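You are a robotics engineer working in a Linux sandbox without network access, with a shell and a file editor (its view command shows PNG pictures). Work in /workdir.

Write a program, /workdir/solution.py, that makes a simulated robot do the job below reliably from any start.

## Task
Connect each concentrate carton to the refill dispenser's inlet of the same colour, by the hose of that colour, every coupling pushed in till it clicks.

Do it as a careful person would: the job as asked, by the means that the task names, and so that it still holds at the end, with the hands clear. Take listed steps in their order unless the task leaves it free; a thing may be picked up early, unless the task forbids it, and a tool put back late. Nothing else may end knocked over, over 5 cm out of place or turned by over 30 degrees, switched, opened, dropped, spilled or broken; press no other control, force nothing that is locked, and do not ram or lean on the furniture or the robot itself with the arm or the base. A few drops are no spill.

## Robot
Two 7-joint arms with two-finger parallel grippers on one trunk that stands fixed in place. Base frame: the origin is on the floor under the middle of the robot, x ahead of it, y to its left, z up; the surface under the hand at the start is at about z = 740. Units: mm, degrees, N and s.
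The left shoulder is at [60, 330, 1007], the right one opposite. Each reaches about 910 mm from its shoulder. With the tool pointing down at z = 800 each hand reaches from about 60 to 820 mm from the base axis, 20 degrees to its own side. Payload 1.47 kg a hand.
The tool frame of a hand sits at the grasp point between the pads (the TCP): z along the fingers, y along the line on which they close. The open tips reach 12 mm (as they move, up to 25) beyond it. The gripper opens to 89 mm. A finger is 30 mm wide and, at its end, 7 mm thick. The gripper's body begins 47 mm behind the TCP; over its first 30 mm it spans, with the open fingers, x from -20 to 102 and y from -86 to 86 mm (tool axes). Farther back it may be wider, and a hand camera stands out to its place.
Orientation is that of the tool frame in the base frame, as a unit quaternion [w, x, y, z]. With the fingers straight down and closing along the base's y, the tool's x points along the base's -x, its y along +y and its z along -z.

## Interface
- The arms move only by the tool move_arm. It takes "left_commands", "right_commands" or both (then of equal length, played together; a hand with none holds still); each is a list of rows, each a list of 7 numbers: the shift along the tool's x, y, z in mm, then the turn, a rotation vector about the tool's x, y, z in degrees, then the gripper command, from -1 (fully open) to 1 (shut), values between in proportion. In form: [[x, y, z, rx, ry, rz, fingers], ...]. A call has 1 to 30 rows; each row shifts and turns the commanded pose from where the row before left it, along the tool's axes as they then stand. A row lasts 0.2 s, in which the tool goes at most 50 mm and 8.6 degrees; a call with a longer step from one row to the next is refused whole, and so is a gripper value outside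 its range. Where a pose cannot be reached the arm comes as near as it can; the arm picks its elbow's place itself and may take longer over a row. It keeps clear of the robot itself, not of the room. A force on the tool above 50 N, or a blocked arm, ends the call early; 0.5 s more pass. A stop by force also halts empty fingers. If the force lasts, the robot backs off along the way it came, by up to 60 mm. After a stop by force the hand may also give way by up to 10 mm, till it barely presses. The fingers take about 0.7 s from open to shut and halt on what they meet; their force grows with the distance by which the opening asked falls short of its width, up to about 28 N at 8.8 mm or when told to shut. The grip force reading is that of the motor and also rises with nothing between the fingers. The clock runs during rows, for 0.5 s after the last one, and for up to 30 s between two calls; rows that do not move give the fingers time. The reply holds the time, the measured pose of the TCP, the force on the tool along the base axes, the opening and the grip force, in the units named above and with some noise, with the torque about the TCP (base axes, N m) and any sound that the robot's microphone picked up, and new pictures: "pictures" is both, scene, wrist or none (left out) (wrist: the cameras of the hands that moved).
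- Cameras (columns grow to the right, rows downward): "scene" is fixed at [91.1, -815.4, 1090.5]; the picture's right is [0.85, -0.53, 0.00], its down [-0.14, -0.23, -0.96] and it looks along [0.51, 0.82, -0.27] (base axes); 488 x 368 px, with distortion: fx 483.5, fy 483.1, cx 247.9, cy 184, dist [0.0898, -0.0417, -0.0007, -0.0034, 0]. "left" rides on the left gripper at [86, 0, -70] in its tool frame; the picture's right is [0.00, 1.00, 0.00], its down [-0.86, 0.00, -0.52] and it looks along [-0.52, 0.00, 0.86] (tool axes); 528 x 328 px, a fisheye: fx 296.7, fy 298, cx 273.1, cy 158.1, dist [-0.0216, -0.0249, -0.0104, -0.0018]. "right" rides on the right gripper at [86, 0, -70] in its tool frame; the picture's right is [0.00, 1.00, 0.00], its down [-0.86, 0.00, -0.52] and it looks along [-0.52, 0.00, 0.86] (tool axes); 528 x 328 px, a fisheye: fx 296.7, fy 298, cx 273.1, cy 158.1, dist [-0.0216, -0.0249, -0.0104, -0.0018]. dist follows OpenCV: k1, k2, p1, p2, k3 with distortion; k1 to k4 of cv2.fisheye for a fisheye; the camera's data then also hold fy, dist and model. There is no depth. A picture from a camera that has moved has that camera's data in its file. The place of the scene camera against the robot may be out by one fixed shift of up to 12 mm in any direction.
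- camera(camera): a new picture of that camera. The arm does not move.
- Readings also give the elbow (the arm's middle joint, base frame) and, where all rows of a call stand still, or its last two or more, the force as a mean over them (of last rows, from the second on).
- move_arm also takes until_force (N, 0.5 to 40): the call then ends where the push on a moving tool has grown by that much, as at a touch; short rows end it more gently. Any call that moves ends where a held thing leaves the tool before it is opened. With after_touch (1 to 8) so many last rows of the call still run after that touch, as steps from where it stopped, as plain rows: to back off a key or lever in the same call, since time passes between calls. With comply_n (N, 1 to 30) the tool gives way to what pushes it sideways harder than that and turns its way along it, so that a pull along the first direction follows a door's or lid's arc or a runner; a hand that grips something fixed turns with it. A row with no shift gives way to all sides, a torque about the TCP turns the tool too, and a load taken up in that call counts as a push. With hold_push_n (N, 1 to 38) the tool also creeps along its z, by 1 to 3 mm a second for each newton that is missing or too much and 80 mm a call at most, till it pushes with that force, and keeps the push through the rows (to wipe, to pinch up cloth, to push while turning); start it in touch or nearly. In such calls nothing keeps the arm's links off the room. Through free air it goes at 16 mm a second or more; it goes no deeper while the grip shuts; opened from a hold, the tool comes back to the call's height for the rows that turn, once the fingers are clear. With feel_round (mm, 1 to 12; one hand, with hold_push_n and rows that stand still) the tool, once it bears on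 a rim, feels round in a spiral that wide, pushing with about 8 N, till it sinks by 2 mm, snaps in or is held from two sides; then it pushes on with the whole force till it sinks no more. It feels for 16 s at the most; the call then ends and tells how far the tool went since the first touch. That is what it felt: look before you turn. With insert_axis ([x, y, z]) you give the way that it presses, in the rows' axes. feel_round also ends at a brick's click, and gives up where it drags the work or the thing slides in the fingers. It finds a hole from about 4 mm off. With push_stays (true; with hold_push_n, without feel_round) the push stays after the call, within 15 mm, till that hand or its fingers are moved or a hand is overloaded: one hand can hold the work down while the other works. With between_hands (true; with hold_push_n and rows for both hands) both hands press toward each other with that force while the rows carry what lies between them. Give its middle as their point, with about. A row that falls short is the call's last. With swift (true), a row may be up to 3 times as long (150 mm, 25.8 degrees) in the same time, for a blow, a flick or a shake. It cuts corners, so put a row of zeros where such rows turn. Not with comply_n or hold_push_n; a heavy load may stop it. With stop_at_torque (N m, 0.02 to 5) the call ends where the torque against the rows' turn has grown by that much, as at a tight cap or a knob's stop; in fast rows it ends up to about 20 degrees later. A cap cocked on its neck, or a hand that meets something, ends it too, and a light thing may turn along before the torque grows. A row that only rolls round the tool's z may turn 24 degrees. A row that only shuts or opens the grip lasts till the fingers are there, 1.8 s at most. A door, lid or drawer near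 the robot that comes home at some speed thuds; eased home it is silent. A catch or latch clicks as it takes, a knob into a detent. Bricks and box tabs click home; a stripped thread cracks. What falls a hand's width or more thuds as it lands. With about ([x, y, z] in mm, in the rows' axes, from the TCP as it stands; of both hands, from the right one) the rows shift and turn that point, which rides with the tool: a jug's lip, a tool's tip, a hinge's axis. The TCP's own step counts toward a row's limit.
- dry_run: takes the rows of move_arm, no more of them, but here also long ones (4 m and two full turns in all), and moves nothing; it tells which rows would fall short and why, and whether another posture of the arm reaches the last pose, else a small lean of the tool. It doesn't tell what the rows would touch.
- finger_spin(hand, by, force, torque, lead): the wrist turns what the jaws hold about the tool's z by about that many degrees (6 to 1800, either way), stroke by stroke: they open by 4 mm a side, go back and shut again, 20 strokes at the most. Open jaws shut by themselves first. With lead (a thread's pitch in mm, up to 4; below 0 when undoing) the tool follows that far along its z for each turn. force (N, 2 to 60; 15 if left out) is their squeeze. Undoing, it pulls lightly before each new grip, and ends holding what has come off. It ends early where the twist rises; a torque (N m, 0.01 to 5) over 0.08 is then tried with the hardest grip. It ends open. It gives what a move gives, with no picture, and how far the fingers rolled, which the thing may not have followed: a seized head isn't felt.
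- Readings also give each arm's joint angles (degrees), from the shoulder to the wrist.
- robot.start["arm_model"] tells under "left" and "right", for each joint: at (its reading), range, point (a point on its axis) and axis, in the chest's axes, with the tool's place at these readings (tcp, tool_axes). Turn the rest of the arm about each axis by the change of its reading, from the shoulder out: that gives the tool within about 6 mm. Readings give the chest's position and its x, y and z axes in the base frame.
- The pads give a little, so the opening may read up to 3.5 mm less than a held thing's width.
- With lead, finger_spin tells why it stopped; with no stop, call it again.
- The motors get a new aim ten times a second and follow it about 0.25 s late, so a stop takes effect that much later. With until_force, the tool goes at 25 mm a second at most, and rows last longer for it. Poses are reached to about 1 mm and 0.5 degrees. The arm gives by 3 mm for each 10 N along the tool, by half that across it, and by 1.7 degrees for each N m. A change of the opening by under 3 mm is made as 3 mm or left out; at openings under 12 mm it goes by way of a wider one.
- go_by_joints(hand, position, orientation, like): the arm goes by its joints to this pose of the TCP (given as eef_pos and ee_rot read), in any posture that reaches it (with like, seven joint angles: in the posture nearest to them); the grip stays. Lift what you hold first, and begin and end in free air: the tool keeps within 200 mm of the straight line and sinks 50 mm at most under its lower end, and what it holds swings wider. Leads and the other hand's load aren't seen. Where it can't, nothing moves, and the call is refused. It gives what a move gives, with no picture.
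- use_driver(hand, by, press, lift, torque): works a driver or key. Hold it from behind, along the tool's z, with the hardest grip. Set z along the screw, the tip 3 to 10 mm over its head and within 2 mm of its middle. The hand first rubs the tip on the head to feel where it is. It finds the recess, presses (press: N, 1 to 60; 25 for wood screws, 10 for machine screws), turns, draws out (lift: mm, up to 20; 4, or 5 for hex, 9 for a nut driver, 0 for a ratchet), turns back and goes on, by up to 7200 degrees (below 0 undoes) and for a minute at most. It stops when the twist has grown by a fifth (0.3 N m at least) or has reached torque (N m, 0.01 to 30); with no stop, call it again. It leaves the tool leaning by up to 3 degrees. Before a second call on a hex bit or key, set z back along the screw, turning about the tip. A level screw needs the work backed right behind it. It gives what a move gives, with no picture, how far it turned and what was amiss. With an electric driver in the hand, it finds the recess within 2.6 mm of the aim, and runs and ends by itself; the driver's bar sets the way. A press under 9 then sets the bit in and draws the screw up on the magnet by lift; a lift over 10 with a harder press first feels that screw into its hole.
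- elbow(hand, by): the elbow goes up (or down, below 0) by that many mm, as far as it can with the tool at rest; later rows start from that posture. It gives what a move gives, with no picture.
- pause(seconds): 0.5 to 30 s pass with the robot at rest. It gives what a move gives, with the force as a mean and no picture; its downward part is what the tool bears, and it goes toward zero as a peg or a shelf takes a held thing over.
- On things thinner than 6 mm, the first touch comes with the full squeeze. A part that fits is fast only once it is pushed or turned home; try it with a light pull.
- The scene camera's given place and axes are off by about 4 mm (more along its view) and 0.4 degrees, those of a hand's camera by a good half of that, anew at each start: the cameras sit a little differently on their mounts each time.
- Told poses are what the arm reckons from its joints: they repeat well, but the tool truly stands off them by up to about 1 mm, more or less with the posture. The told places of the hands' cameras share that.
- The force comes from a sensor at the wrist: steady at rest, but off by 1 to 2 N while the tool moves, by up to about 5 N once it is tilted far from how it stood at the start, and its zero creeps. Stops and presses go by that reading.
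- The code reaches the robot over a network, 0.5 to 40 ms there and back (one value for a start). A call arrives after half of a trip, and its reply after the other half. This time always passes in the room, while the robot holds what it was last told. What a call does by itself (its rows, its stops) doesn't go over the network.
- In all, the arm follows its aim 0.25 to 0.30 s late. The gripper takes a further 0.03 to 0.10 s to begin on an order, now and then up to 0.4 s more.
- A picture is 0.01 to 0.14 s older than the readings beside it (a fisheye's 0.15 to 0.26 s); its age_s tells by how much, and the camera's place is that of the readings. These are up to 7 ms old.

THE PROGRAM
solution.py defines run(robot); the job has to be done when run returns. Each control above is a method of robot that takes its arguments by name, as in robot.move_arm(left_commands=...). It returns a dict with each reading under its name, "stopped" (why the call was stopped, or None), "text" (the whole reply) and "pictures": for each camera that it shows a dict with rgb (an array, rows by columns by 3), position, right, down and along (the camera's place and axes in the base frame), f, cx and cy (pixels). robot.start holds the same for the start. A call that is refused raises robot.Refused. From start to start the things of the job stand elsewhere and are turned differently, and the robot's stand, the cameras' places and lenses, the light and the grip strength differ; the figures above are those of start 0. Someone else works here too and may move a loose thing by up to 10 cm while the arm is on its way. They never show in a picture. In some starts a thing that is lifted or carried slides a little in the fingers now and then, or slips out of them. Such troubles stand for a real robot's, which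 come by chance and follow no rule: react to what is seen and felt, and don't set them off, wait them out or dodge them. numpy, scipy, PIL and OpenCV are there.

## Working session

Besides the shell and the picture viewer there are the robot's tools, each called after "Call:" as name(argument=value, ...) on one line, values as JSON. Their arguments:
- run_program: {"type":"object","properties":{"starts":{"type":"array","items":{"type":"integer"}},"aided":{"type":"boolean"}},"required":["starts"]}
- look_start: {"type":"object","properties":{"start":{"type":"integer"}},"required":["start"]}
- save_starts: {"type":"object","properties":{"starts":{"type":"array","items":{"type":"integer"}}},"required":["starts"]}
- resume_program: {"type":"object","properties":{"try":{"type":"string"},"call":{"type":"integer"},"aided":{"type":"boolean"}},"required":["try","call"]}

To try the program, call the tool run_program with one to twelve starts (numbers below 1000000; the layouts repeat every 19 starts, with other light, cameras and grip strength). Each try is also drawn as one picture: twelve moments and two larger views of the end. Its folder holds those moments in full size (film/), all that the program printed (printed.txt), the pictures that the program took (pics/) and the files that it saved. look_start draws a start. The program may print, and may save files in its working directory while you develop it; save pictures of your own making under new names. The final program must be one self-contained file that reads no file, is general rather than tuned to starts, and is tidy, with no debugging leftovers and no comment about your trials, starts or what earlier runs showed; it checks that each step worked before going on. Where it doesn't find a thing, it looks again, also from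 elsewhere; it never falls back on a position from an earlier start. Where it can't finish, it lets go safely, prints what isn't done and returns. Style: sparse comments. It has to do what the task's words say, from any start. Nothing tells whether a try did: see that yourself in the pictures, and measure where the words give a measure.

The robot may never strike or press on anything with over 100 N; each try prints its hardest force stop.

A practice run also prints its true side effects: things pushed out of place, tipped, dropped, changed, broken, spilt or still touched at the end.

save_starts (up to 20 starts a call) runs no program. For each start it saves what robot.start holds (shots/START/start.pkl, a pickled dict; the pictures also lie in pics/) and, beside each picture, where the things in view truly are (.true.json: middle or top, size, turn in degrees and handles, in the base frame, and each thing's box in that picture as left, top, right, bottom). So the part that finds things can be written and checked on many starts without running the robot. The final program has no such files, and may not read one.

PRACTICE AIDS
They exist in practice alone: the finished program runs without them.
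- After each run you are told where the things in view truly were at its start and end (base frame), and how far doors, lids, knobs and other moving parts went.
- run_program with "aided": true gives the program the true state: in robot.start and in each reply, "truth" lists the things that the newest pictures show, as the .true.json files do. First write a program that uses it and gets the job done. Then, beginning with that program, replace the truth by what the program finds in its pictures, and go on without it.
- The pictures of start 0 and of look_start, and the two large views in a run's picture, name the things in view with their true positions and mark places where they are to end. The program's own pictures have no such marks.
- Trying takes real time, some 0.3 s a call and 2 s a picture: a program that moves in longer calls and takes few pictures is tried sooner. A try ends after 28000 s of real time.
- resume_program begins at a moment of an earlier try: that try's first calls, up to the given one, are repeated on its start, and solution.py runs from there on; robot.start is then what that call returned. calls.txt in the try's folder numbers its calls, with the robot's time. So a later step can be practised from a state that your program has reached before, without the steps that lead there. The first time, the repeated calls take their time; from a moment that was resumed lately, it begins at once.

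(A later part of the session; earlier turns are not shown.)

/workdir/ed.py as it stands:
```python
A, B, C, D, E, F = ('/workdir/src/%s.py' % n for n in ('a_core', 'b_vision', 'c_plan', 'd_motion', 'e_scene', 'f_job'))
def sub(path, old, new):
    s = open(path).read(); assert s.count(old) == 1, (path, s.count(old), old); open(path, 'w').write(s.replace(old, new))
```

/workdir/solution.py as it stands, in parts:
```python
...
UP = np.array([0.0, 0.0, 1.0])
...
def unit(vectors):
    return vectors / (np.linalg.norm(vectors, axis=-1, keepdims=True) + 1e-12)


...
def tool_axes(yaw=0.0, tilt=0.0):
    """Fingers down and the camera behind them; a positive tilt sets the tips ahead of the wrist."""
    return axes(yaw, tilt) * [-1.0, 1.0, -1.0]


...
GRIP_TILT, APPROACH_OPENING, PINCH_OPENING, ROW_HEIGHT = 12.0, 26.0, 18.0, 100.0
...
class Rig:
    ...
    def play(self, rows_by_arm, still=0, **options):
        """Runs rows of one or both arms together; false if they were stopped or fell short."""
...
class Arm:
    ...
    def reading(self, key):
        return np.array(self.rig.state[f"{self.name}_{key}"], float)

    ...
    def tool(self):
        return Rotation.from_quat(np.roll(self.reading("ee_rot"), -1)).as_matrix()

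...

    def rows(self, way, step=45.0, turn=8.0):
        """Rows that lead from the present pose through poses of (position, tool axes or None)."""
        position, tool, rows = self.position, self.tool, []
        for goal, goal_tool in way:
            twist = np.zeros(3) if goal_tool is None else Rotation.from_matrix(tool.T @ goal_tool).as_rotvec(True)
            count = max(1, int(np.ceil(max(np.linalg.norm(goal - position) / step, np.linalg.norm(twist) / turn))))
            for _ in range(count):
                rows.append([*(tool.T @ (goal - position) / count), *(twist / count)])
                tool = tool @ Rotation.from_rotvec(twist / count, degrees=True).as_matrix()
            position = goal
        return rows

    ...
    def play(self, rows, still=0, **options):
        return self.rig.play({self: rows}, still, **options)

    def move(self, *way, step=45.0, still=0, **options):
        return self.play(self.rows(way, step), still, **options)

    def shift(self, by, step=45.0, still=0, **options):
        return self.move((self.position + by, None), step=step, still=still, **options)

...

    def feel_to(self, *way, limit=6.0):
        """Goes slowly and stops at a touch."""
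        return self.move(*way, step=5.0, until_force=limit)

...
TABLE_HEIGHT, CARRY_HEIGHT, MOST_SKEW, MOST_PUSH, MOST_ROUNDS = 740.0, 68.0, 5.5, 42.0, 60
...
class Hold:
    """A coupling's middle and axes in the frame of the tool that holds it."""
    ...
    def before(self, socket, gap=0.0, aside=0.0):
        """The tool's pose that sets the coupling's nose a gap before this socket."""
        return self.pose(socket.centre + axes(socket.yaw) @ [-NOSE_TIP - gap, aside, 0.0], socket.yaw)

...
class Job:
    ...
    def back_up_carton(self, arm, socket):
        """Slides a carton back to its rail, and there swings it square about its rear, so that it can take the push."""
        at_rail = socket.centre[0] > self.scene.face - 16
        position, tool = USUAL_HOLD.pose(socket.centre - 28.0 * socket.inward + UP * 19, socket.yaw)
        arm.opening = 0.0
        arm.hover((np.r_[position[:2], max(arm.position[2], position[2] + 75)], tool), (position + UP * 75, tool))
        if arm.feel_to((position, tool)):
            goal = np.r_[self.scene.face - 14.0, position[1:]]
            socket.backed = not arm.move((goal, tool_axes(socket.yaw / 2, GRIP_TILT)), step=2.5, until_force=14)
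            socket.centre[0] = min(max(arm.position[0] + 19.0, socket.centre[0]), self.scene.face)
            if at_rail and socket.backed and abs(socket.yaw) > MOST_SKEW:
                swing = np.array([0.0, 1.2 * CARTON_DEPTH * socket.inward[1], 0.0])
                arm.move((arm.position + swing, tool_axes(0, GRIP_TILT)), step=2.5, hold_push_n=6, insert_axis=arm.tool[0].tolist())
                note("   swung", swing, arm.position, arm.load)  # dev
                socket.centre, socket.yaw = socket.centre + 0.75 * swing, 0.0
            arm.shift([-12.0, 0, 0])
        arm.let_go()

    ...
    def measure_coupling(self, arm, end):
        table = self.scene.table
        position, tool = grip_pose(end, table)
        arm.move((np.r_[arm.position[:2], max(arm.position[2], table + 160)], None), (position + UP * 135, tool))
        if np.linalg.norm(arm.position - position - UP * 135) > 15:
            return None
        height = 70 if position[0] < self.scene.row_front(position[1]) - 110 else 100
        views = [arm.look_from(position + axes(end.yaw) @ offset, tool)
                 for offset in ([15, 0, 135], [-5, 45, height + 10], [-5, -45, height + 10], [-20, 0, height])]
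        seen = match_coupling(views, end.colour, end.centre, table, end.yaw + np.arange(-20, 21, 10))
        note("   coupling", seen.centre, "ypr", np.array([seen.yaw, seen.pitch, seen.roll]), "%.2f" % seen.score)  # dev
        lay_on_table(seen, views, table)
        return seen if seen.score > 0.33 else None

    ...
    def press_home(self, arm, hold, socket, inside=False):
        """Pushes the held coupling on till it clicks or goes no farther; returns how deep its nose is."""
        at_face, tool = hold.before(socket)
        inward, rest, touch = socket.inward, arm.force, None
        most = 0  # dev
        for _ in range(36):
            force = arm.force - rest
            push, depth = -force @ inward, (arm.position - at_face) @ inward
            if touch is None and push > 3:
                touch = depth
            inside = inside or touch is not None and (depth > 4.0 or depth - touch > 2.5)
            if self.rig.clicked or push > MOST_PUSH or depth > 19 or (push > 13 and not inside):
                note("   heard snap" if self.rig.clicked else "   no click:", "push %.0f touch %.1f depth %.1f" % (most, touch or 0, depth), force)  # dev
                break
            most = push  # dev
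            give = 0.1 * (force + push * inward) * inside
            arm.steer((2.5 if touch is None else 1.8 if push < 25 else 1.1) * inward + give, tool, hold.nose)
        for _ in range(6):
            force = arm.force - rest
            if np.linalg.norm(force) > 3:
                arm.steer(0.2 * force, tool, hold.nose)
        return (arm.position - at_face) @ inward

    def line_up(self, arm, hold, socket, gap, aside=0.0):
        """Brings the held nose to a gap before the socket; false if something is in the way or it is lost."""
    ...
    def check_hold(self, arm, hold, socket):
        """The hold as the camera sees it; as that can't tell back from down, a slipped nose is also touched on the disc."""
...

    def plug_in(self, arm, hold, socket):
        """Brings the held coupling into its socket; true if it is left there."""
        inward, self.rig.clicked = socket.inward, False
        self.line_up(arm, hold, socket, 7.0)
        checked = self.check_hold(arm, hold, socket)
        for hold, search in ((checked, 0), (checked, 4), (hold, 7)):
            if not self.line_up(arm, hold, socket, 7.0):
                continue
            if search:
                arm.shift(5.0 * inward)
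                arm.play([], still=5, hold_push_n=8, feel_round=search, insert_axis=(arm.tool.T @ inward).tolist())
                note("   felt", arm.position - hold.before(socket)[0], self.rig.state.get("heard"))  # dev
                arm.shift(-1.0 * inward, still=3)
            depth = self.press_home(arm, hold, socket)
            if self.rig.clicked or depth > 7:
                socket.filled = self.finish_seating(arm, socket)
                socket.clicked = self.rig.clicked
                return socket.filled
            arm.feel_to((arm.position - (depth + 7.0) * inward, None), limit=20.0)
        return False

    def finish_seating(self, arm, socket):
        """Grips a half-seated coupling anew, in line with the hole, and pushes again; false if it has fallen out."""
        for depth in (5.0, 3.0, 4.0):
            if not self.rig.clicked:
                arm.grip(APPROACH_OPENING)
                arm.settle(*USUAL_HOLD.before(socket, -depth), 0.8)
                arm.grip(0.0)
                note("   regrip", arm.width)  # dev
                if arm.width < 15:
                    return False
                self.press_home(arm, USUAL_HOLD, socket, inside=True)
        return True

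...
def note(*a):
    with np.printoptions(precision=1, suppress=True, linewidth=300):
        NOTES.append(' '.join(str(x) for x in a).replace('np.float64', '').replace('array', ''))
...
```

```bash
cd /workdir; cat src/e_scene.py; sed -n 1,215p src/a_core.py
```

```text
@dataclass
class Entry:
    """How the fingers get round a coupling: where along its line they land and shut, and how far above the table."""
    cost: float
    landing: float = 0.0
    seat: float = 0.0
    lift: float = 0.0


class Scene:
    """What is known of the sockets and hoses, and where the fingers have room."""

    def __init__(self, table):
        self.table = table
        self.sockets, self.ends, self.views = [], [], []

    @property
    def face(self):
        return float(np.percentile([socket.centre[0] for socket in self.sockets], 65))

    @property
    def row_span(self):
        places = [socket.centre[1] for socket in self.sockets]
        return min(places), max(places)

    def sockets_of(self, colour):
        return sorted((socket for socket in self.sockets if socket.colour == colour), key=lambda s: -s.centre[1])

    def is_free(self, place):
        return all(np.linalg.norm(place - seated(socket).centre) > 22 for socket in self.sockets)

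    def update(self, views):
        """Checks the filled sockets, and finds and follows the hoses."""
        self.views, self.ends = views, []
        low, high = self.row_span
        area = (self.face - 380, low - 190), (self.face - 10, high + 230)
        for colour in COLOURS:
            known = [self.check_seat(socket) for socket in self.sockets_of(colour) if socket.filled]
            self.ends += find_ends(views, colour, self.table, area, [end for end in known if end], self.is_free)

    def check_seat(self, socket):
        end = seated(socket)
        near = nearest_views(self.views, end.centre)
        if near and coupling_scores(near, end, np.zeros((1, 3)))[0] < 0.25:
            hole = socket_scores(near, socket.centre + np.mgrid[-2:3:2, -2:3:2, -2:3:2].reshape(3, -1).T, socket.yaw)
            note("   seat doubtful", socket.colour, socket.centre, coupling_scores(near, end, np.zeros((1, 3)))[0], hole[socket.colour].max())  # dev
            if hole[socket.colour].max() > 0.7:
                socket.filled = socket.clicked = False
                return None
            self.follow_seat(socket)
        return seated(socket)

    def follow_seat(self, socket):
        """Finds a filled socket again that has been moved, by the coupling that stands out of it."""
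        centre, found = seated(socket).centre, []
        for place in thick_places(self.views, socket.colour, self.table, centre[:2] - 120, centre[:2] + [30, 120])[:4]:
            near = nearest_views(self.views, place)
            if near and place[2] > self.table + 20:
                found.append(match_coupling(near, socket.colour, np.r_[place[:2], centre[2]], self.table, range(-60, 61, 15)))
        for seen in sorted(found, key=lambda seen: np.linalg.norm(seen.centre - centre)):
            own = all(np.linalg.norm(seen.centre - seated(other).centre) > 22 for other in self.sockets if other is not socket)
            if own and seen.score > 0.5 and abs(seen.centre[2] - centre[2]) < 7 and abs(seen.pitch) < 12:
                note("   seat moved", socket.colour, socket.centre, seen.centre, seen.yaw)  # dev
                socket.centre[:2], socket.yaw = seen.at(BODY_HALF - 1)[:2], seen.yaw
                return

    def row_front(self, *ys):
        """The least x of the row, cartons that stand forward included, between these places."""
        fronts = [socket.centre[0] - 40 * abs(socket.inward[1]) for socket in self.sockets
                  if min(ys) - 90 < socket.centre[1] < max(ys) + 90]
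        return min(fronts + [self.face])

    def clears_row(self, pose):
        points = pose[0] + HAND_POINTS @ pose[1].T
        low = points[points[:, 2] < self.table + ROW_HEIGHT + 4]
        for socket in self.sockets:
            local = (low - socket.centre) @ axes(socket.yaw)
            if ((np.abs(local[:, 1]) < 50) & (local[:, 0] > -3)).any():
                return False
            if socket.filled and ((local > [-37, -11, -45]) & (local < [0, 11, 12])).all(axis=1).any():
                return False
        return True

    def beads(self, end):
        """Beads along all hoses: middles, radii, and which belong to this end."""
        points, radii, own = [], [], []
        for other in self.ends:
            line = resample(other.leg, 4 * len(other.leg) - 3)
            along = 20.0 - 2.5 * np.arange(len(line))
            points.append(line)
            radii.append(np.select([np.abs(along) < BODY_HALF - 3, along > -22], [BODY_SIDE / 2, 5.0], HOSE_RADIUS))
            own.append(np.full(len(line), other is end))
        return np.vstack(points), np.concatenate(radii), np.concatenate(own)

    def entry(self, end, pose=None):
        """The freest way for the fingers to a coupling, with no other hose between them."""
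        pose = pose or end
        points, radii, own = self.beads(end)
        kept = ~own | (np.linalg.norm(points - end.centre, axis=1) > 24)
        radii, own = radii[kept], own[kept]
        x, y, z = ((points[kept] - [*pose.centre[:2], self.table]) @ axes(pose.yaw)).T
        x, top = x + z * np.tan(np.radians(GRIP_TILT)), z + radii

        def within(back, front, inner, outer):
            depth = np.minimum(np.minimum(x - back, front - x), np.minimum(np.abs(y) - inner, outer - np.abs(y)))
            return np.clip((depth + radii + 1.0) / 4.0, 0, 1) * radii / 12.0

        gap, options = APPROACH_OPENING / 2, [Entry(np.inf)]
        for lift in (0.0, 5.0):
            floor = max(lift, pose.centre[2] - self.table - BODY_SIDE / 2)
            met = np.clip((top - floor - 1.5) / 3.0, 0, 1)
            shoulder = np.where(top > floor + 10, 14.0, FINGER_THICK)
            clear = [at for at in np.arange(-70.0, 51.0, 5.0) if self.clears_row(grip_pose(pose, self.table, at, lift))]
            for seat in {0.0, -5.0}.intersection(clear):
                for along in clear:
                    landing = within(along - 21, along + 9, gap, gap + FINGER_THICK) @ met
                    trapped = within(along - 21, along + 9, -gap, gap - 2) @ (met * ~own)
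                    swept = within(min(along, seat) - 21, max(along, seat) + 9, gap - 3, gap + shoulder) @ met
                    cost = 1.2 * landing + 3.0 * trapped + 0.4 * swept + 0.015 * abs(along) + 0.1 * (lift - seat)
                    options.append(Entry(cost, along, seat, lift))
        return min(options, key=lambda option: option.cost)

    def pinch(self, end, tried):
        """Where to pinch a coupling's hose clear of all others, and how to pull it from there; or None."""
        points, radii, own = self.beads(end)
        points, radii = points[~own], radii[~own]
        tops = points[:, 2] + radii
        raised = tops > self.table + 13.0
        anchors = [other.centre for other in self.ends if other.colour == end.colour and other.socket]
        options = []
        for k in range(6, min(len(end.leg) - 1, 19)):
            run, place = end.leg[k - 1] - end.leg[k + 1], end.leg[k]
            yaw = (np.degrees(np.arctan2(run[1], run[0])) + 90.0) % 180.0 - 90.0
            pose = np.r_[place[:2], max(place[2] - 5.0, self.table + 1.0) + FINGER_REACH + 0.5], tool_axes(yaw)
            if not self.clears_row(pose):
                continue
            local = np.abs((points - place) @ axes(yaw))[:, :2] - radii[:, None]
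            reach = PINCH_OPENING / 2 + np.where(tops > pose[0][2] - FINGER_REACH + 10, 17.0, 10.0)
            cost = 0.07 * radii @ ((local[:, 0] < 18) & (local[:, 1] < reach)) + 0.8 * (local < [17, 9]).all(axis=1).sum()
            cost += 0.12 * k + abs(yaw) / 90 + sum(2.0 * (np.linalg.norm(pose[0] - old) < 15) for old in tried)
            away = unit((place - end.centre) * [1, 1, 0])
            for turn, length in product(range(-45, 46, 15), (65.0, 40.0)):
                pull = length * axes(turn) @ away
                slack = all(np.linalg.norm(place + pull - anchor) < HOSE_LENGTH - 100 - 10 * k for anchor in anchors)
                if slack and pull[0] < -25 and place[0] + pull[0] > self.face - 270:
                    path = place[:2] + np.outer([0.4, 0.7, 1.0], pull[:2])
                    brushed = (np.linalg.norm(points[raised, None, :2] - path, axis=2).min(axis=1) < 22).sum()
                    room = np.linalg.norm((points - end.centre - pull)[:, :2], axis=1).min()
                    extra = 0.1 * brushed + max(45.0 - room, 0.0) / 15.0 + abs(turn) / 90 + 40.0 / length
                    options.append((cost + extra, *pose, pull))
        note("   pinch cost %.1f" % min([o[0] for o in options] + [99]))  # dev
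        return min(options, key=lambda option: option[0])[1:] if options else None
"""Connects each concentrate carton to the dispenser's inlet of its colour, by the hose of that colour."""
from dataclasses import dataclass
from itertools import product

import cv2
import numpy as np
from scipy import ndimage
from scipy.optimize import least_squares
from scipy.spatial.transform import Rotation

# Direction in the plane of log(R/G) and log(B/G): hue, its spread (degrees), and the usual strength.
COLOURS = {
    "pink": (27, 13, 0.85),
    "purple": (55, 13, 1.00),
    "blue": (142, 30, 0.80),
    "green": (233, 24, 1.20),
    "yellow": (275, 14, 1.45),
}
UP = np.array([0.0, 0.0, 1.0])

# A coupling, along its axis from the middle of its square body (mm).
BODY_HALF, BODY_SIDE, BODY_ROUNDING, NOSE_TIP, HOSE_RADIUS = 13.0, 18.0, 2.0, 27.0, 3.0
EDGE_PITCH = 2.0  # degrees by which the rounded edges make a level coupling look nose-up
HOSE_LENGTH = 520.0  # between the middles of its couplings
DISC_RADIUS, HOLE_RADIUS, SOCKET_HEIGHT, CARTON_DEPTH = 14.5, 4.6, 40.0, 165.0

FINGER_REACH, FINGER_HALF, FINGER_THICK, FULL_OPENING = 25.0, 15.0, 7.0, 89.0
# Outline of a wide-open finger in the tool frame, as the hand's camera sees it: ends of four edges.
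FINGER_EDGES = np.array([
    [[14.5, 52.3, -2.0], [14.5, 52.3, 9.0]],
    [[14.5, 51.3, 11.2], [14.5, 48.2, 11.2]],
    [[8.5, 45.2, 11.2], [-9.5, 45.2, 11.2]],
    [[-15.5, 45.6, 5.0], [-15.5, 45.6, -15.0]],
])


def heading(yaw):
    return np.array([np.cos(np.radians(yaw)), np.sin(np.radians(yaw)), 0.0])


def unit(vectors):
    return vectors / (np.linalg.norm(vectors, axis=-1, keepdims=True) + 1e-12)


def wrap(angle):
    return (angle + 180.0) % 360.0 - 180.0


def axes(yaw, pitch=0.0, roll=0.0):
    """Columns: ahead, left, up. A positive pitch raises the front."""
    return Rotation.from_euler("xyz", [roll, -pitch, yaw], degrees=True).as_matrix()


def tool_axes(yaw=0.0, tilt=0.0):
    """Fingers down and the camera behind them; a positive tilt sets the tips ahead of the wrist."""
    return axes(yaw, tilt) * [-1.0, 1.0, -1.0]


def sample(image, uv):
    flat = np.clip(uv, -1e4, 1e4).astype("f4").reshape(-1, 2)
    padded = np.resize(flat, (-(-len(flat) // 256), 256, 2))
    values = cv2.remap(image, padded, None, cv2.INTER_LINEAR, borderMode=cv2.BORDER_REPLICATE)
    return values.reshape(-1, *image.shape[2:])[:len(flat)].reshape(np.shape(uv)[:-1] + image.shape[2:])


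class View:
    """A hand camera's picture with its pose and a soft mask for each hose colour."""

    def __init__(self, picture, tcp, tool, width, mount, richness):
        self.picture, self.tcp, self.tool = picture, tcp, tool
        self.rgb = np.asarray(picture["rgb"], np.float32)
        self.focal = np.array([picture["f"], picture["fy"]], float)
        self.centre = np.array([picture["cx"], picture["cy"]], float)
        self.dist = np.array(picture["dist"], float)
        u, _, vt = np.linalg.svd(np.array([picture["right"], picture["down"], picture["along"]], float))
        self.told = u @ vt
        self.set_mount(mount)
        self.light = np.log(self.rgb.mean(axis=2) + 6.0)
        self.clear = self._clear(width)
        self.chroma = self._chroma()
        self.set_richness(richness)

    def set_mount(self, mount):
        self.origin = np.asarray(self.picture["position"], float) + mount[:3] @ self.told
        self.axes = Rotation.from_rotvec(mount[3:], degrees=True).as_matrix() @ self.told

    def _chroma(self):
        """Log colour ratios against the light's own cast."""
        smooth = cv2.GaussianBlur(self.rgb, (0, 0), 0.6)
        level = cv2.GaussianBlur(self.rgb.max(axis=2), (0, 0), 2.0)
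        dim = np.clip((40.0 - level) / 25.0, 0, 1)[..., None]
        smooth = smooth * (1 - dim) + cv2.GaussianBlur(self.rgb, (0, 0), 1.3) * dim
        logs = np.log(smooth + 2.5)
        chroma = logs[..., [0, 2]] - logs[..., [1]]
        grey = (smooth.min(axis=2) > 18) & (smooth.max(axis=2) < 245) & (np.linalg.norm(chroma, axis=2) < 0.35)
        if grey.sum() > 500:
            chroma -= np.median(chroma[grey], axis=0)
        coarse = np.where(np.linalg.norm(chroma, axis=2, keepdims=True) < 0.25, chroma, 0.0)[::4, ::4]
        cast = [cv2.medianBlur(np.uint8(128.5 + 400 * coarse[..., k]), 25) for k in (0, 1)]
        return chroma - (cv2.resize(np.dstack(cast), chroma.shape[1::-1]) - np.float32(128)) / 400

    def set_richness(self, richness):
        hue = np.degrees(np.arctan2(self.chroma[..., 1], self.chroma[..., 0]))
        # Glare adds white, so a bright pixel needs less colour to count.
        darkest = cv2.GaussianBlur(self.rgb.min(axis=2), (0, 0), 0.8)
        glare = np.clip(2.6 * darkest / np.percentile(darkest, 80), 1.0, 2.8)
        strength = np.linalg.norm(self.chroma, axis=2) * glare
        self.tints = {}
        for (name, (middle, spread, usual)), rich in zip(COLOURS.items(), richness):
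            likeness = np.clip((spread - np.abs(wrap(hue - middle))) / 5.0 + 0.5, 0, 1)
            self.tints[name] = (likeness * strength / (usual * rich)).astype("f4")
        self.masks = {name: np.clip((tint - 0.3) / 0.4, 0, 1) for name, tint in self.tints.items()}
        self.coloured = np.max(list(self.masks.values()), axis=0)

    def _clear(self, width):
        """One where the picture shows the room, zero on the fingers and at the rim."""
        rows, cols = np.indices(self.light.shape)
        clear = (np.hypot(cols - self.centre[0], rows - self.centre[1]) < 0.93 * self.focal[0]).astype("f4")
        clear[[0, -1]] = clear[:, [0, -1]] = 0
        reach = FINGER_REACH - 12.0 * (width / FULL_OPENING) ** 3
        for side in (-1, 1):
            for low, high in (((-17, 0, -30), (17, 10, reach + 1)), ((-20, 2, -47), (22, 40, reach - 30))):
                box = np.stack(np.meshgrid(*np.linspace(low, high, 3).T), axis=-1).reshape(-1, 3)
                corners = self.tcp + ((box + [0, width / 2, 0]) * [1, side, 1]) @ self.tool.T
                cv2.fillConvexPoly(clear, cv2.convexHull(np.round(self.project(corners)).astype(np.int32)), 0.0)
        return clear

    def _bend(self, angle):
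        a = angle * angle
        return 1 + a * (self.dist[0] + a * (self.dist[1] + a * (self.dist[2] + a * self.dist[3])))

    def project(self, points):
        q = (np.asarray(points, float) - self.origin) @ self.axes.T
        radius = np.hypot(q[..., 0], q[..., 1]) + 1e-9
        angle = np.arctan2(radius, q[..., 2])
        bent = angle * self._bend(np.minimum(angle, 1.15))
        return q[..., :2] * (bent / radius)[..., None] * self.focal + self.centre

    def scale(self, point):
        """Pixels for each millimetre at a point."""
        return self.focal[0] / np.linalg.norm(point - self.origin)

    def ray(self, uv):
        d = (np.asarray(uv, float) - self.centre) / self.focal
        bent = np.linalg.norm(d, axis=-1) + 1e-9
        angle = bent
        for _ in range(8):
            angle = bent / self._bend(np.minimum(angle, 1.15))
        return np.concatenate([d * (np.sin(angle) / bent)[..., None], np.cos(angle)[..., None]], axis=-1) @ self.axes

    def at_height(self, uv, z):
        ray = self.ray(uv)
        return self.origin + ray * ((z - self.origin[2]) / np.minimum(ray[..., 2], -1e-3))[..., None]


def find_edges(image, uv, normals, reach):
    """How far along each normal the image rises most steeply, and by how much per pixel."""
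    steps = np.arange(-reach - 1, reach + 1.01, 0.25)
    profile = sample(image, uv[:, None] + steps[:, None] * normals[:, None])
    slope = ndimage.gaussian_filter1d(profile, 2.5, axis=1, order=1, mode="nearest") * 4
    peak = slope[:, 4:-4].argmax(axis=1) + 4
    rows = np.arange(len(uv))
    before, top, after = slope[rows, peak - 1], slope[rows, peak], slope[rows, peak + 1]
    fine = np.clip(0.5 * (before - after) / np.minimum(before - 2 * top + after, -1e-9), -1, 1)
    return steps[peak] + 0.25 * fine, top


def measure_richness(views):
    """How strongly this camera shows each hose colour."""
    levels = []
    for name in COLOURS:
        tints = np.concatenate([view.tints[name][view.masks[name] > 0] for view in views])
        levels.append(np.percentile(tints, 75) if len(tints) > 400 else 1.0)
    return np.clip(np.array(levels) / np.median(levels), 0.8, 1.1) * np.clip(np.median(levels), 0.5, 1.3)


def calibrate_mount(views):
    """The camera's true seat on the hand, from the wide-open fingers in its pictures."""
    view = views[0]
    along = np.linspace(0, 1, 8)[:, None, None]
    half = (FINGER_EDGES[:, 0] * (1 - along) + FINGER_EDGES[:, 1] * along).reshape(-1, 3)
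    ahead = np.tile(FINGER_EDGES[:, 1] - FINGER_EDGES[:, 0], (8, 1))
    outline = np.vstack([half, half * [1, -1, 1]])
    tangent = np.vstack([ahead, ahead * [1, -1, 1]])
    in_camera = np.mean([(v.tcp + outline @ v.tool.T - v.picture["position"]) @ v.told.T for v in views], axis=0)
    points = view.picture["position"] + in_camera @ view.told

    def pixels(mount):
        view.set_mount(mount)
        return view.project(points)

    uv = pixels(np.zeros(6))
    run = view.project(points + 0.05 * tangent @ view.tool.T) - uv
    normals = np.stack([run[:, 1], -run[:, 0]], axis=1) / np.linalg.norm(run, axis=1, keepdims=True)
    normals[:len(half)] *= -1
    image = np.mean([v.rgb.mean(axis=2) for v in views], axis=0)
    light = cv2.GaussianBlur(np.log(image + 10), (0, 0), 0.8)
    grid, steps, trials = np.mgrid[-9:9.1:0.4, -9:9.1:0.4].reshape(2, -1).T, np.eye(6), []
    for depth in range(-14, 15):
        uv = pixels(depth * steps[2])
        spots = uv + np.tensordot(grid, [pixels(depth * steps[2] + step) - uv for step in steps[:2]], 1)
        rise = np.minimum(sample(light, spots + 1.5 * normals) - sample(light, spots - 1.5 * normals), 0.5).mean(axis=1)
        trials.append((rise.max(), *grid[rise.argmax()], depth))
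    fit = np.r_[max(trials)[1:], np.zeros(4)]
    for reach in (3.0, 2.0):
        uv = pixels(fit[:6])
        shift, slope = find_edges(image, uv, normals, reach)
        weight = np.clip(slope / 8.0, 0, 1)

        def errors(x):
            miss = ((pixels(x[:6]) - uv) * normals).sum(axis=1) + x[6] - shift
            return np.r_[miss * weight, x[3:6] * 4.0, x[6]]

        fit = least_squares(errors, fit, loss="soft_l1", f_scale=0.3).x
    return fit[:6]
```

```bash
cd /workdir; python t32.py 018 019 020 022 2>&1 | cut -c1-230; python t28.py 020 022 2>&1 | tail -20 | cut -c1-200
```

```text
018_start11 489 l hand  -0.75 -4.0 depth 0.5 yaw -0.0 contact [-4.6 -4.2] [-4.7 -1. ] felt [7.3 1.2 4.5] no
018_start27 578 l hand  -8.75 0.0 depth 3.1 yaw -0.1 contact [-0.8 -1.2] [-1.  -6.1] felt [ 8.4 -1.4 1.1] no
018_start27 782 r hand  0.0 -7.0 depth -0.1 yaw 0.1 contact [ 0.9 -2. ] [ 1.9 -3.4] felt [ -0.2 -6.5 -11.1] no
018_start9 491 l hand  -1.25 0.0 depth 2.0 yaw -0.0 contact [ 0.3 -1.3] [ 0.2 -4.7] felt [ 8.1 -1.5 3.7] no
019_start4 334 r hand  0.0 -3.0 depth -0.2 yaw -0.2 contact [-1.6 -4. ] [-2.4 -5. ] felt [ 5.1 -0.4 3.6] OK
020_start76 474 r hand  0.75 -4.0 depth 2.0 yaw -0.0 contact [-1.1 -3.9] [ 0.1 -4.3] felt [8. 0.6 1.8] OK
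020_start76 545 l hand  -8.25 -2.0 depth 1.2 yaw 0.0 contact [-1.9 -5.5] [-1.4 -2.5] felt [ 7.1 -3.9 3.6] OK
020_start77 1137 r hand  -1.5 0.0 depth -0.3 yaw -13.6 contact [ 2.1 -2.7] [ 2.6 -1.5] felt [ 2.2 -4.3 -1.8] no
020_start77 1241 r hand  -1.5 1.0 depth -0.2 yaw -5.7 contact [ 3.7 -3.8] [ 3.7 -6.7] felt [ 2.7 -2.7 -6.1] no
020_start81 241 l hand  -1.25 0.0 depth 0.5 yaw -0.3 contact [-1.4 -5.4] [-1.8 -0.1] felt [ 7.5 -0.7 3. ] OK
020_start81 353 r hand  0.0 0.0 depth -0.9 yaw -0.2 contact [1.6 1.7] [ 2.4 -2.3] felt [6.3 0.2 2. ] OK
020_start81 498 r hand  0.0 -2.0 depth -0.5 yaw 0.0 contact [ 4.9 -1.9] [ 3.5 -2.8] felt [ 6.5 -0.1 2.5] OK
022_start90 445 r hand  -0.75 5.0 depth -1.1 yaw -0.0 contact [0.7 3.4] [0.7 3.6] felt [ 2.7 -0.6 -7.9] no
022_start92 644 l hand  -0.5 -6.0 depth 2.2 yaw 0.6 contact [5.2 3.6] [3.8 1.5] felt [ 5.1 -2. -7.8] no
022_start96 261 r hand  0.0 2.0 depth 0.9 yaw -14.6 contact [ 1.  -5.5] [ 0.5 -4.1] felt [ 8.8 -9.6 2.4] no
  -0.1..0.1 n=19 touch 3.1 miss 0.16 push 24.0
  0.1..0.6 n=30 touch 4.1 miss 0.00 push 24.1
  0.6..5.0 n=9 touch 3.8 miss 0.11 push 23.0
pitch
  -20.0..-2.5 n=1 touch 1.9 miss 1.00 push 0.0
  -2.5..-1.5 n=5 touch 3.3 miss 0.20 push 30.8
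  -1.5..-0.5 n=16 touch 3.7 miss 0.00 push 24.3
  -0.5..0.5 n=25 touch 3.7 miss 0.12 push 22.2
  0.5..1.5 n=22 touch 3.9 miss 0.05 push 23.0
  1.5..10.0 n=26 touch 4.1 miss 0.08 push 24.5
cz
  -5.0..-0.5 n=8 touch 3.8 miss 0.00 push 23.0
  -0.5..0.5 n=31 touch 3.8 miss 0.10 push 22.5
  0.5..1.2 n=30 touch 4.0 miss 0.00 push 23.9
  1.2..2.0 n=17 touch 3.8 miss 0.12 push 22.4
  2.0..3.0 n=5 touch 1.8 miss 0.60 push 36.5
  3.0..30.0 n=4 touch 4.7 miss 0.00 push 33.2
left
  0.0..0.5 n=51 touch 3.5 miss 0.14 push 23.3
  0.5..2.0 n=44 touch 4.2 miss 0.02 push 24.3
```

```bash
cd /workdir; grep -n -A22 -E "^-- 261" runs/022_start96/notes.txt | cut -c1-220; echo; grep -B1 -A3 "swung" runs/02*/notes.txt | cut -c1-220 | head -40
```

```text
47:-- 261 right yellow [475.4 -93.8 750.9] -9 plug [ 524. -260.  780.]
48-   socket yellow [ 536. -260.  780.] (([ 537.1, -258.6,  779.3]), (-14.3), 1.0)
49-   socket yellow [ 547.4 -258.6  779.3] (([ 544.9, -258.7,  779.6]), (-14.9), 1.0)
50-   socket yellow [ 547.6 -258.7  779.6] (([ 545.3, -258.5,  779.4]), (-15.5), 1.0)
51-   socket yellow [ 547.5 -258.5  779.4] (([ 545.9, -258.5,  778.6]), (-14.6), 1.0)
52-   coupling [476.  -93.3 749. ] ypr [-9.   0.4  0.5] 0.95
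53-   entry 0.0 0.0 0.0 0.0
54-   carried [ 0.2  0.1 -0.2]
55-   in hand [-0.2  0.   0.5] 0.0 2.0
56-   no click: push 11 touch 1.0 depth 0.9 [-15.7   2.    7.5]
57-   felt [ 8.8 -9.6  2.4] None
58-   stop 349 ('right', ([ 526.6, -272.5,  802.6]), ([-32. ,   1.5,  -2.6])) stopped in row 3 (right hand): the force on the tool passed its limit 
59-   no click: push 29 touch 10.2 depth 24.2 [-24.    1.5   1.2]
60-   regrip 0.0
61-survey 369 pi(42,121,0)23/0.9/30 pu(65,141,1)-16/1.0/30 pu(46,219,1)-12/0.9/30 bl(158,367,1)44/1.0/30 bl(129,322,1)51/1.0/30 ye(32,-226,0)-26/0.8/30 ye(66,52,3)35/0.6/30
62-plan 12.5 ye2>-258 ye1>-86 bl2>-44 pu1>337 bl1>244 pu2>34 pi1>154 | pi2/ye1 bl2/pu1 bl2/pu2 gr1/ye1 ye1/pi2 | pi1:2.1 ye1:3.4
63--- 370 right yellow [ 515.2 -226.7  749.7] -27 plug [ 534.3 -255.4  778.6]
64-   socket yellow [ 545.9 -258.5  778.6] (([ 545. , -267.5,  779.5]), (-14.5), 1.0)
65-   stop 377 ('right', ([ 527.8, -257.9,  818.7]), ([-0.7,  0. ,  1. ])) stopped in row 12 (right hand): the force on the tool changed by as mu
66-   swung [  0.  -49.5   0. ] [ 531.1 -307.6  819.1] [-5.2 -0.3  2. ]
67-   socket yellow [ 546.8 -304.6  779.5] (([ 549.6, -300.8,  779.6]), (-0.2), 1.0)
68-   coupling [ 514.6 -224.8  750.6] ypr [-26.8   2.2  -4.6] 0.95
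69-   entry 0.0 0.0 0.0 0.0

runs/021_start1/notes.txt-   stop 23 ('right', ([ 528.6, -247. ,  818.4]), ([-3.6,  0.2,  0.8])) stopped in row 15 (right hand): the force on the tool changed by as mu
runs/021_start1/notes.txt:   swung [  0.  -41.5   0. ] [ 527.9 -288.4  818.5] [-4.4  0.9  1.6]
runs/021_start1/notes.txt-   socket yellow [ 547.6 -299.4  779.4] (([ 546.6, -286.1,  779.8]), (-5.1), 1.0)
runs/021_start1/notes.txt-survey 39 pi(76,18,1)26/1.0/30 pi(93,93,1)23/0.9/30 pu(46,220,0)-12/1.0/30 pu(64,143,0)-14/0.9/30 bl(158,368,2)44/1.0/30 bl(128,324,2)51/0.9/30 gr(162,-254,0)-33/1.0/30 gr(96,-205,0)-34/0.9/30 y
runs/021_start1/notes.txt-cpu 11 calls 39
--
runs/021_start77/notes.txt-   stop 23 ('right', ([ 528.6, -247.5,  819. ]), ([-1.9,  0.1,  0.3])) stopped in row 15 (right hand): the force on the tool changed by as mu
runs/021_start77/notes.txt:   swung [  0.  -39.5   0. ] [ 528.  -288.2  819. ] [-5.8  1.1  1.6]
runs/021_start77/notes.txt-   socket yellow [ 547.6 -298.2  778.8] (([ 547.3, -288.3,  779.2]), (-4.2), 1.0)
runs/021_start77/notes.txt-survey 39 pi(76,17,1)25/1.0/30 pi(94,92,0)23/1.0/30 pu(47,219,1)-12/1.0/30 pu(65,142,1)-14/1.0/30 bl(158,367,2)43/1.0/30 bl(129,322,1)51/0.9/30 gr(162,-255,0)-33/1.0/30 gr(97,-206,0)-35/1.0/30 
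runs/021_start77/notes.txt-cpu 12 calls 39
--
runs/022_start96/notes.txt-   stop 377 ('right', ([ 527.8, -257.9,  818.7]), ([-0.7,  0. ,  1. ])) stopped in row 12 (right hand): the force on the tool changed by as mu
runs/022_start96/notes.txt:   swung [  0.  -49.5   0. ] [ 531.1 -307.6  819.1] [-5.2 -0.3  2. ]
runs/022_start96/notes.txt-   socket yellow [ 546.8 -304.6  779.5] (([ 549.6, -300.8,  779.6]), (-0.2), 1.0)
runs/022_start96/notes.txt-   coupling [ 514.6 -224.8  750.6] ypr [-26.8   2.2  -4.6] 0.95
runs/022_start96/notes.txt-   entry 0.0 0.0 0.0 0.0
```

```bash
cd /workdir; grep -E -A6 "^-- " runs/022_start80/notes.txt | grep -E -B3 -A2 "FAILED pick" | cut -c1-200 | head -50
```

```text
   socket blue [ 647. -146.  780.] (([ 649.3, -145.3,  779.4]), (-0.6), 1.0)
   stop 513 ('right', ([587.2,  77.9, 904.5]), ([ 0.4, -0.8,  0. ])) out of reach
   entry inf 0.0 0.0 0.0
FAILED pick
survey 522 bl(54,157,2)3/1.0/30 bl(82,256,0)13/1.0/30 gr(103,-336,1)-52/0.9/30 ye(119,-351,0)-72/0.9/30
plan 11.0 bl2>-145 bl1>142 gr2>-107 ye2>-356 | gr2/ye1 gr2/ye2 ye1/gr1 ye1/gr2 ye2/gr2 | gr2:2.7 ye2:2.5
--
   socket blue [ 649.3 -145.3  779.4] (([ 650. , -145.4,  780.2]), (-0.4), 1.0)
   stop 528 ('left', ([ 597.6, -190.1,  892.6]), ([ 0.9, -0.3, -0.8])) out of reach
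   entry inf 0.0 0.0 0.0
FAILED pick
survey 537 bl(82,256,0)12/1.0/30 bl(53,157,2)3/1.0/30 gr(104,-336,2)-51/0.8/30 ye(120,-350,1)-72/0.9/30
plan 12.5 bl2>-145 bl1>142 gr2>-107 ye2>-356 | gr2/ye1 gr2/ye2 ye1/gr1 ye1/gr2 ye2/gr2 | bl2:1.5 gr2:2.7 ye2:2.5
--
   socket blue [ 650.  -145.4  780.2] (([ 649.4, -144.9,  779. ]), (-0.3), 1.0)
   stop 543 ('right', ([586.9,  77.7, 905.5]), ([-0.1, -0.3,  0.2])) out of reach
   entry inf 0.0 0.0 0.0
FAILED pick
survey 552 bl(54,157,2)4/1.0/30 bl(82,256,0)12/1.0/30 gr(104,-336,1)-52/0.9/30 ye(120,-350,0)-73/0.9/30
plan 16.2 bl1>-144 bl2>142 gr2>-107 ye2>-356 | gr2/ye2 ye1/gr1 ye1/gr2 ye2/gr2 | bl2:3.0 gr2:2.7 ye2:2.5
```

```bash
cd /workdir; cp -r src ex/src_022b; cat > e5.py <<'EOF'
from ed import *
sub(F, """            socket.backed = not arm.move((goal, tool_axes(socket.yaw / 2, GRIP_TILT)), step=2.5, until_force=14)
""", """            socket.backed = not arm.move((goal, tool_axes(socket.yaw / 2, GRIP_TILT)), step=2.5, until_force=14) or at_rail
""")
sub(F, "if at_rail and socket.backed and abs(socket.yaw) > MOST_SKEW:", "if at_rail and abs(socket.yaw) > MOST_SKEW:")
sub(F, """        arm.move((np.r_[arm.position[:2], max(arm.position[2], table + 160)], None), (position + UP * 135, tool))
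        if np.linalg.norm(arm.position - position - UP * 135) > 15:
            return None
""", """        above = arm.nearer(position + UP * 135)
        arm.move((arm.nearer(np.r_[arm.position[:2], max(arm.position[2], table + 160)]), None), (above, tool))
        if np.linalg.norm(arm.position - above) > 15:
            return None
""")
sub(D, """    def rows(self, way, step=45.0, turn=8.0):
""", """    def nearer(self, position):
        \"\"\"A place a little nearer to the shoulder, which leaves the arm some reach to spare.\"\"\"
        return position + 35.0 * unit((self.shoulder - position) * [1, 1, 0])

    def rows(self, way, step=45.0, turn=8.0):
""")
sub(D, """    def feel_to(self, *way, limit=6.0):
""", """    def weigh(self):
        \"\"\"The mean force (N) and torque about the TCP (N mm) at rest.\"\"\"
        readings = []
        for _ in range(4):
            self.play([], still=2)
            readings.append([self.force, 1000.0 * self.reading("wrist_torque")])
        return np.mean(readings, axis=0)

    def feel_to(self, *way, limit=6.0):
""")
sub(F, """        for _ in range(6):
            force = arm.force - rest
            if np.linalg.norm(force) > 3:
""", """        for _ in range(6 if inside or self.rig.clicked else 0):
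            force = arm.force - rest
            if np.linalg.norm(force) > 3:
""")
old = open(F).read()
a = old.index("    def plug_in(self"); b = old.index("    def finish_seating(self")
new = '''    def back_off(self, arm, hold, socket, depth):
        """Draws a nose back that has missed the hole; returns the hold as corrected by where it bore on the disc."""
        position, pressed = arm.position, arm.weigh()
        arm.feel_to((position - (depth + 7.0) * socket.inward, None), limit=20.0)
        force, torque = pressed - arm.weigh()
        if force @ socket.inward > -5.0:
            return hold
        miss = position + np.cross(force, torque) / (force @ force) - socket.centre
        miss -= force * (miss @ socket.inward) / (force @ socket.inward)
        note("   missed by", miss, force)  # dev
        return Hold(hold.centre + np.clip(np.linalg.norm(miss) - 2.0, 2.0, 5.0) * unit(miss) @ arm.tool, hold.frame)

    def plug_in(self, arm, hold, socket):
        """Brings the held coupling into its socket; true if it is left there."""
        inward, self.rig.clicked = socket.inward, False
        self.line_up(arm, hold, socket, 7.0)
        hold = self.check_hold(arm, hold, socket)
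        for search in (0, 0, 0, 0, 5):
            if not self.line_up(arm, hold, socket, 7.0):
                continue
            if search:
                arm.shift(5.0 * inward)
                arm.play([], still=5, hold_push_n=8, feel_round=search, insert_axis=(arm.tool.T @ inward).tolist())
                note("   felt", arm.position - hold.before(socket)[0], self.rig.state.get("heard"))  # dev
                arm.shift(-1.0 * inward, still=3)
            depth = self.press_home(arm, hold, socket)
            if self.rig.clicked or depth > 7:
                socket.filled = self.finish_seating(arm, socket)
                socket.clicked = self.rig.clicked
                return socket.filled
            hold = self.back_off(arm, hold, socket, depth)
        return False

'''
open(F, 'w').write(old[:a] + new + old[b:])
EOF
python e5.py; sh build.sh; python -c "import ast;ast.parse(open('solution.py').read())"; cat build.sh; grep -n "missed\|no click" runs/02[02]*/notes.txt | cut -c1-150; cat runs/022_start90/calls.txt | sed -n 440,500p | cut -c1-120
```

```text
cd /workdir && cat src/[a-z]_*.py ex/harness.py > solution.py && python3 -c "import solution"
runs/020_start76/notes.txt:95:   no click: push 8 touch 1.9 depth 2.0 [-13.3  -3.    4.1]
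runs/020_start76/notes.txt:109:   no click: push 10 touch 0.5 depth 1.2 [-14.6   1.2   5.4]
runs/020_start77/notes.txt:106:   no click: push 37 touch 3.5 depth 19.8 [-37.5   2.8   2.8]
runs/020_start77/notes.txt:108:   no click: push 36 touch 3.0 depth 19.2 [-36.1   5.8   3.6]
runs/020_start77/notes.txt:110:   no click: push 36 touch 2.1 depth 19.0 [-36.    4.5   2.8]
runs/020_start77/notes.txt:231:   no click: push 11 touch -0.1 depth -0.3 [-13.8   1.5   5.9]
runs/020_start77/notes.txt:233:   no click: push 8 touch 2.9 depth 2.9 [-13.8   1.6   5.3]
runs/020_start77/notes.txt:235:   no click: push 12 touch 3.2 depth 3.1 [-15.7   3.5   6. ]
runs/020_start77/notes.txt:254:   no click: push 12 touch -0.4 depth -0.2 [-13.2   1.    2.7]
runs/020_start77/notes.txt:256:   no click: push 12 touch 2.7 depth 2.4 [-16.5   2.6   7.2]
runs/020_start77/notes.txt:258:   no click: push 12 touch 2.2 depth 2.4 [-15.2   0.5   6.7]
runs/020_start81/notes.txt:51:   no click: push 13 touch 0.4 depth 0.5 [-14.6   2.5   3.7]
runs/020_start81/notes.txt:71:   no click: push 11 touch -1.0 depth -0.9 [-15.2  -2.9   6. ]
runs/020_start81/notes.txt:98:   no click: push 11 touch -0.5 depth -0.5 [-14.6  -2.    4.5]
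runs/022_start80/notes.txt:131:   no click: push 38 touch 3.9 depth 19.7 [-38.3   0.5   1.3]
runs/022_start80/notes.txt:144:   no click: push 41 touch 3.8 depth 18.1 [-43.4   0.3   1.1]
runs/022_start90/notes.txt:87:   no click: push 11 touch -1.0 depth -1.1 [-16.2  -2.8   4.6]
runs/022_start90/notes.txt:90:   no click: push 13 touch 2.4 depth 2.4 [-16.8  -3.7   6.3]
runs/022_start90/notes.txt:93:   no click: push 10 touch 2.6 depth 2.7 [-16.5  -4.2   7.4]
runs/022_start92/notes.txt:127:   no click: push 12 touch 1.6 depth 2.2 [-14.9  -0.1   2.3]
runs/022_start92/notes.txt:129:   no click: push 31 touch 5.4 depth 19.1 [-32.5   1.1  -0.9]
runs/022_start92/notes.txt:131:   no click: push 18 touch 17.5 depth 20.0 [-18.5  -1.3   1.5]
runs/022_start92/notes.txt:133:   no click: push 0 touch 0.0 depth 20.3 [-0.2 -0.2 -0.1]
runs/022_start96/notes.txt:56:   no click: push 11 touch 1.0 depth 0.9 [-15.7   2.    7.5]
runs/022_start96/notes.txt:59:   no click: push 29 touch 10.2 depth 24.2 [-24.    1.5   1.2]
440 882.7 s move_arm
441 885.2 s move_arm
442 887.5 s move_arm
443 890.3 s move_arm
444 893.6 s dry_run
445 896.4 s move_arm
446 899.1 s move_arm
447 901.2 s move_arm
448 903.2 s move_arm
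449 905.0 s move_arm
450 907.6 s move_arm
451 909.6 s move_arm
452 911.6 s move_arm
453 913.6 s move_arm
454 915.7 s move_arm
455 919.5 s move_arm
456 922.4 s move_arm
457 923.6 s move_arm
458 924.8 s move_arm
459 926.1 s move_arm
460 927.9 s move_arm
461 930.7 s move_arm
462 931.4 s move_arm
463 932.2 s move_arm
464 934.6 s move_arm
465 935.5 s move_arm
466 936.7 s move_arm
467 936.7 s camera
468 938.0 s move_arm
469 939.1 s move_arm
470 940.3 s move_arm
471 941.5 s move_arm
472 942.7 s move_arm
473 943.8 s move_arm
474 945.0 s move_arm
475 946.2 s move_arm
476 947.3 s move_arm
477 948.5 s move_arm
478 949.5 s move_arm
479 950.4 s move_arm
480 951.4 s move_arm
481 952.6 s move_arm
482 953.8 s move_arm
483 954.9 s move_arm
484 955.7 s move_arm
485 967.9 s move_arm
486 969.3 s move_arm
487 970.5 s move_arm
488 971.6 s move_arm
489 972.8 s move_arm
490 974.0 s move_arm
491 975.1 s move_arm
492 976.3 s move_arm
493 977.5 s move_arm
494 978.4 s move_arm
495 979.8 s move_arm
496 980.8 s move_arm
497 981.9 s move_arm
498 982.7 s move_arm
499 995.3 s move_arm
500 996.7 s move_arm
```

```bash
cd /workdir; cat > ex/inject.py <<'EOF'
_check = Job.check_hold
_rng = np.random.default_rng(5)
def _bad(self, arm, hold, socket):
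    h = _check(self, arm, hold, socket)
    a = _rng.uniform(0, 2 * np.pi); e = _rng.uniform(2.5, 5.0) * np.array([0, np.cos(a), np.sin(a)])
    note("   inject: nose truly at", -e)
    return Hold(h.centre + e @ arm.tool, h.frame)
Job.check_hold = _bad
EOF
sh build.sh; cat ex/inject.py >> solution.py; python3 -c "import solution"
```

```text
(no output)
```

Call:
run_program(starts=[95,97,100])

```text
start 95: the program ran to its end; ended at 1485 s after 888 calls; force stops 0; side effects: none; picture: runs/023_start95/film.png
truly, at the start (base frame, mm): purple hose middle [404.0, 88.0, 744.0]; purple hose coupling middle [537.0, 135.0, 749.0], turned -88.0 degrees; purple hose coupling middle [542.0, 55.0, 749.0], turned -87.0 degrees; blue hose middle [334.0, 189.0, 745.0]; blue hose coupling middle [481.0, 180.0, 749.0], turned -110.0 degrees; blue hose coupling middle [424.0, 69.0, 750.0], turned -128.0 degrees; pink hose middle [435.0, -50.0, 744.0]; pink hose coupling middle [574.0, -26.0, 749.0], turned -97.0 degrees; pink hose coupling middle [564.0, -105.0, 749.0], turned -97.0 degrees; green hose middle [387.0, -344.0, 744.0]; green hose coupling middle [526.0, -368.0, 749.0], turned -84.0 degrees; green hose coupling middle [517.0, -289.0, 749.0], turned -84.0 degrees; yellow hose middle [455.0, -221.0, 744.0]; yellow hose coupling middle [594.0, -245.0, 749.0], turned -83.0 degrees; yellow hose coupling middle [585.0, -165.0, 749.0], turned -83.0 degrees; whitener carton middle [733.0, -265.0, 790.0], turned -90.0 degrees
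truly, at the end (base frame, mm): purple hose middle [523.0, 87.0, 759.0]; purple hose coupling middle [639.0, 234.0, 780.0], turned -89.0 degrees; purple hose coupling middle [639.0, -64.0, 780.0], turned -92.0 degrees; blue hose middle [520.0, 1.0, 766.0]; blue hose coupling middle [639.0, 145.0, 780.0], turned -88.0 degrees; blue hose coupling middle [639.0, -144.0, 780.0], turned -91.0 degrees; pink hose middle [506.0, 7.0, 760.0]; pink hose coupling middle [639.0, 55.0, 780.0], turned -90.0 degrees; pink hose coupling middle [639.0, -24.0, 780.0], turned -90.0 degrees; green hose middle [507.0, -187.0, 760.0]; green hose coupling middle [640.0, -265.0, 780.0], turned -90.0 degrees; green hose coupling middle [639.0, -105.0, 780.0], turned -90.0 degrees; yellow hose middle [508.0, -264.0, 760.0]; yellow hose coupling middle [640.0, -355.0, 780.0], turned -90.0 degrees; yellow hose coupling middle [639.0, -184.0, 780.0], turned -90.0 degrees; sweeper wheel middle [640.0, 582.0, 770.0], turned -90.0 degrees

start 97: the program ran to its end; ended at 1710 s after 1066 calls; force stops 0; side effects: none; picture: runs/023_start97/film.png
truly, at the start (base frame, mm): purple hose middle [365.0, 107.0, 744.0]; purple hose coupling middle [487.0, 178.0, 749.0], turned -76.0 degrees; purple hose coupling middle [506.0, 100.0, 749.0], turned -76.0 degrees; blue hose middle [404.0, 249.0, 744.0]; blue hose coupling middle [519.0, 331.0, 749.0], turned -71.0 degrees; blue hose coupling middle [545.0, 256.0, 749.0], turned -71.0 degrees; pink hose middle [404.0, -27.0, 744.0]; pink hose coupling middle [544.0, 11.0, 749.0], turned -89.0 degrees; pink hose coupling middle [534.0, -64.0, 749.0], turned -89.0 degrees; green hose middle [336.0, -207.0, 745.0];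 green hose coupling middle [472.0, -238.0, 749.0], turned -87.0 degrees; green hose coupling middle [472.0, -165.0, 749.0], turned -88.0 degrees; yellow hose middle [358.0, -183.0, 744.0]; yellow hose coupling middle [506.0, -175.0, 749.0], turned -73.0 degrees; yellow hose coupling middle [468.0, -117.0, 749.0], turned -81.0 degrees; whitener carton middle [683.0, -215.0, 790.0], turned -90.0 degrees
truly, at the end (base frame, mm): purple hose middle [473.0, 137.0, 763.0]; purple hose coupling middle [589.0, 285.0, 780.0], turned -89.0 degrees; purple hose coupling middle [589.0, -14.0, 780.0], turned -91.0 degrees; blue hose middle [471.0, 51.0, 766.0]; blue hose coupling middle [589.0, 195.0, 780.0], turned -88.0 degrees; blue hose coupling middle [589.0, -95.0, 780.0], turned -90.0 degrees; pink hose middle [457.0, 54.0, 758.0]; pink hose coupling middle [589.0, 106.0, 780.0], turned -90.0 degrees; pink hose coupling middle [589.0, 25.0, 780.0], turned -89.0 degrees; green hose middle [457.0, -133.0, 758.0]; green hose coupling middle [589.0, -214.0, 780.0], turned -91.0 degrees; green hose coupling middle [589.0, -55.0, 780.0], turned -90.0 degrees; yellow hose middle [457.0, -218.0, 760.0]; yellow hose coupling middle [589.0, -305.0, 780.0], turned -90.0 degrees; yellow hose coupling middle [589.0, -135.0, 780.0], turned -89.0 degrees; sweeper wheel middle [590.0, 632.0, 770.0], turned -90.0 degrees

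start 100: the program ran to its end; ended at 1759 s after 1059 calls; force stops 0; side effects: none; picture: runs/023_start100/film.png
truly, at the start (base frame, mm): purple hose middle [353.0, 211.0, 745.0]; purple hose coupling middle [492.0, 212.0, 749.0], turned -108.0 degrees; purple hose coupling middle [473.0, 135.0, 749.0], turned -105.0 degrees; blue hose middle [300.0, 312.0, 745.0]; blue hose coupling middle [422.0, 381.0, 749.0], turned -75.0 degrees; blue hose coupling middle [428.0, 339.0, 749.0], turned -61.0 degrees; pink hose middle [311.0, 61.0, 744.0]; pink hose coupling middle [451.0, 80.0, 749.0], turned -99.0 degrees; pink hose coupling middle [439.0, 1.0, 749.0], turned -99.0 degrees; green hose middle [318.0, -148.0, 744.0]; green hose coupling middle [453.0, -190.0, 749.0], turned -90.0 degrees; green hose coupling middle [454.0, -110.0, 749.0], turned -91.0 degrees; yellow hose middle [311.0, -102.0, 745.0]; yellow hose coupling middle [446.0, -145.0, 749.0], turned -91.0 degrees; yellow hose coupling middle [447.0, -65.0, 749.0], turned -91.0 degrees; whitener carton middle [633.0, -165.0, 790.0], turned -90.0 degrees
truly, at the end (base frame, mm): purple hose middle [423.0, 187.0, 763.0]; purple hose coupling middle [539.0, 338.0, 780.0], turned -88.0 degrees; purple hose coupling middle [539.0, 35.0, 780.0], turned -91.0 degrees; blue hose middle [421.0, 101.0, 766.0]; blue hose coupling middle [539.0, 245.0, 779.0], turned -90.0 degrees; blue hose coupling middle [539.0, -45.0, 780.0], turned -91.0 degrees; pink hose middle [406.0, 108.0, 758.0]; pink hose coupling middle [539.0, 156.0, 780.0], turned -90.0 degrees; pink hose coupling middle [539.0, 75.0, 780.0], turned -90.0 degrees; green hose middle [407.0, -84.0, 758.0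]; green hose coupling middle [539.0, -165.0, 780.0], turned -91.0 degrees; green hose coupling middle [539.0, -5.0, 780.0], turned -89.0 degrees; yellow hose middle [408.0, -170.0, 760.0]; yellow hose coupling middle [539.0, -258.0, 780.0], turned -90.0 degrees; yellow hose coupling middle [539.0, -85.0, 780.0], turned -89.0 degrees; bleach carton middle [633.0, 340.0, 790.0], turned -89.0 degrees
```

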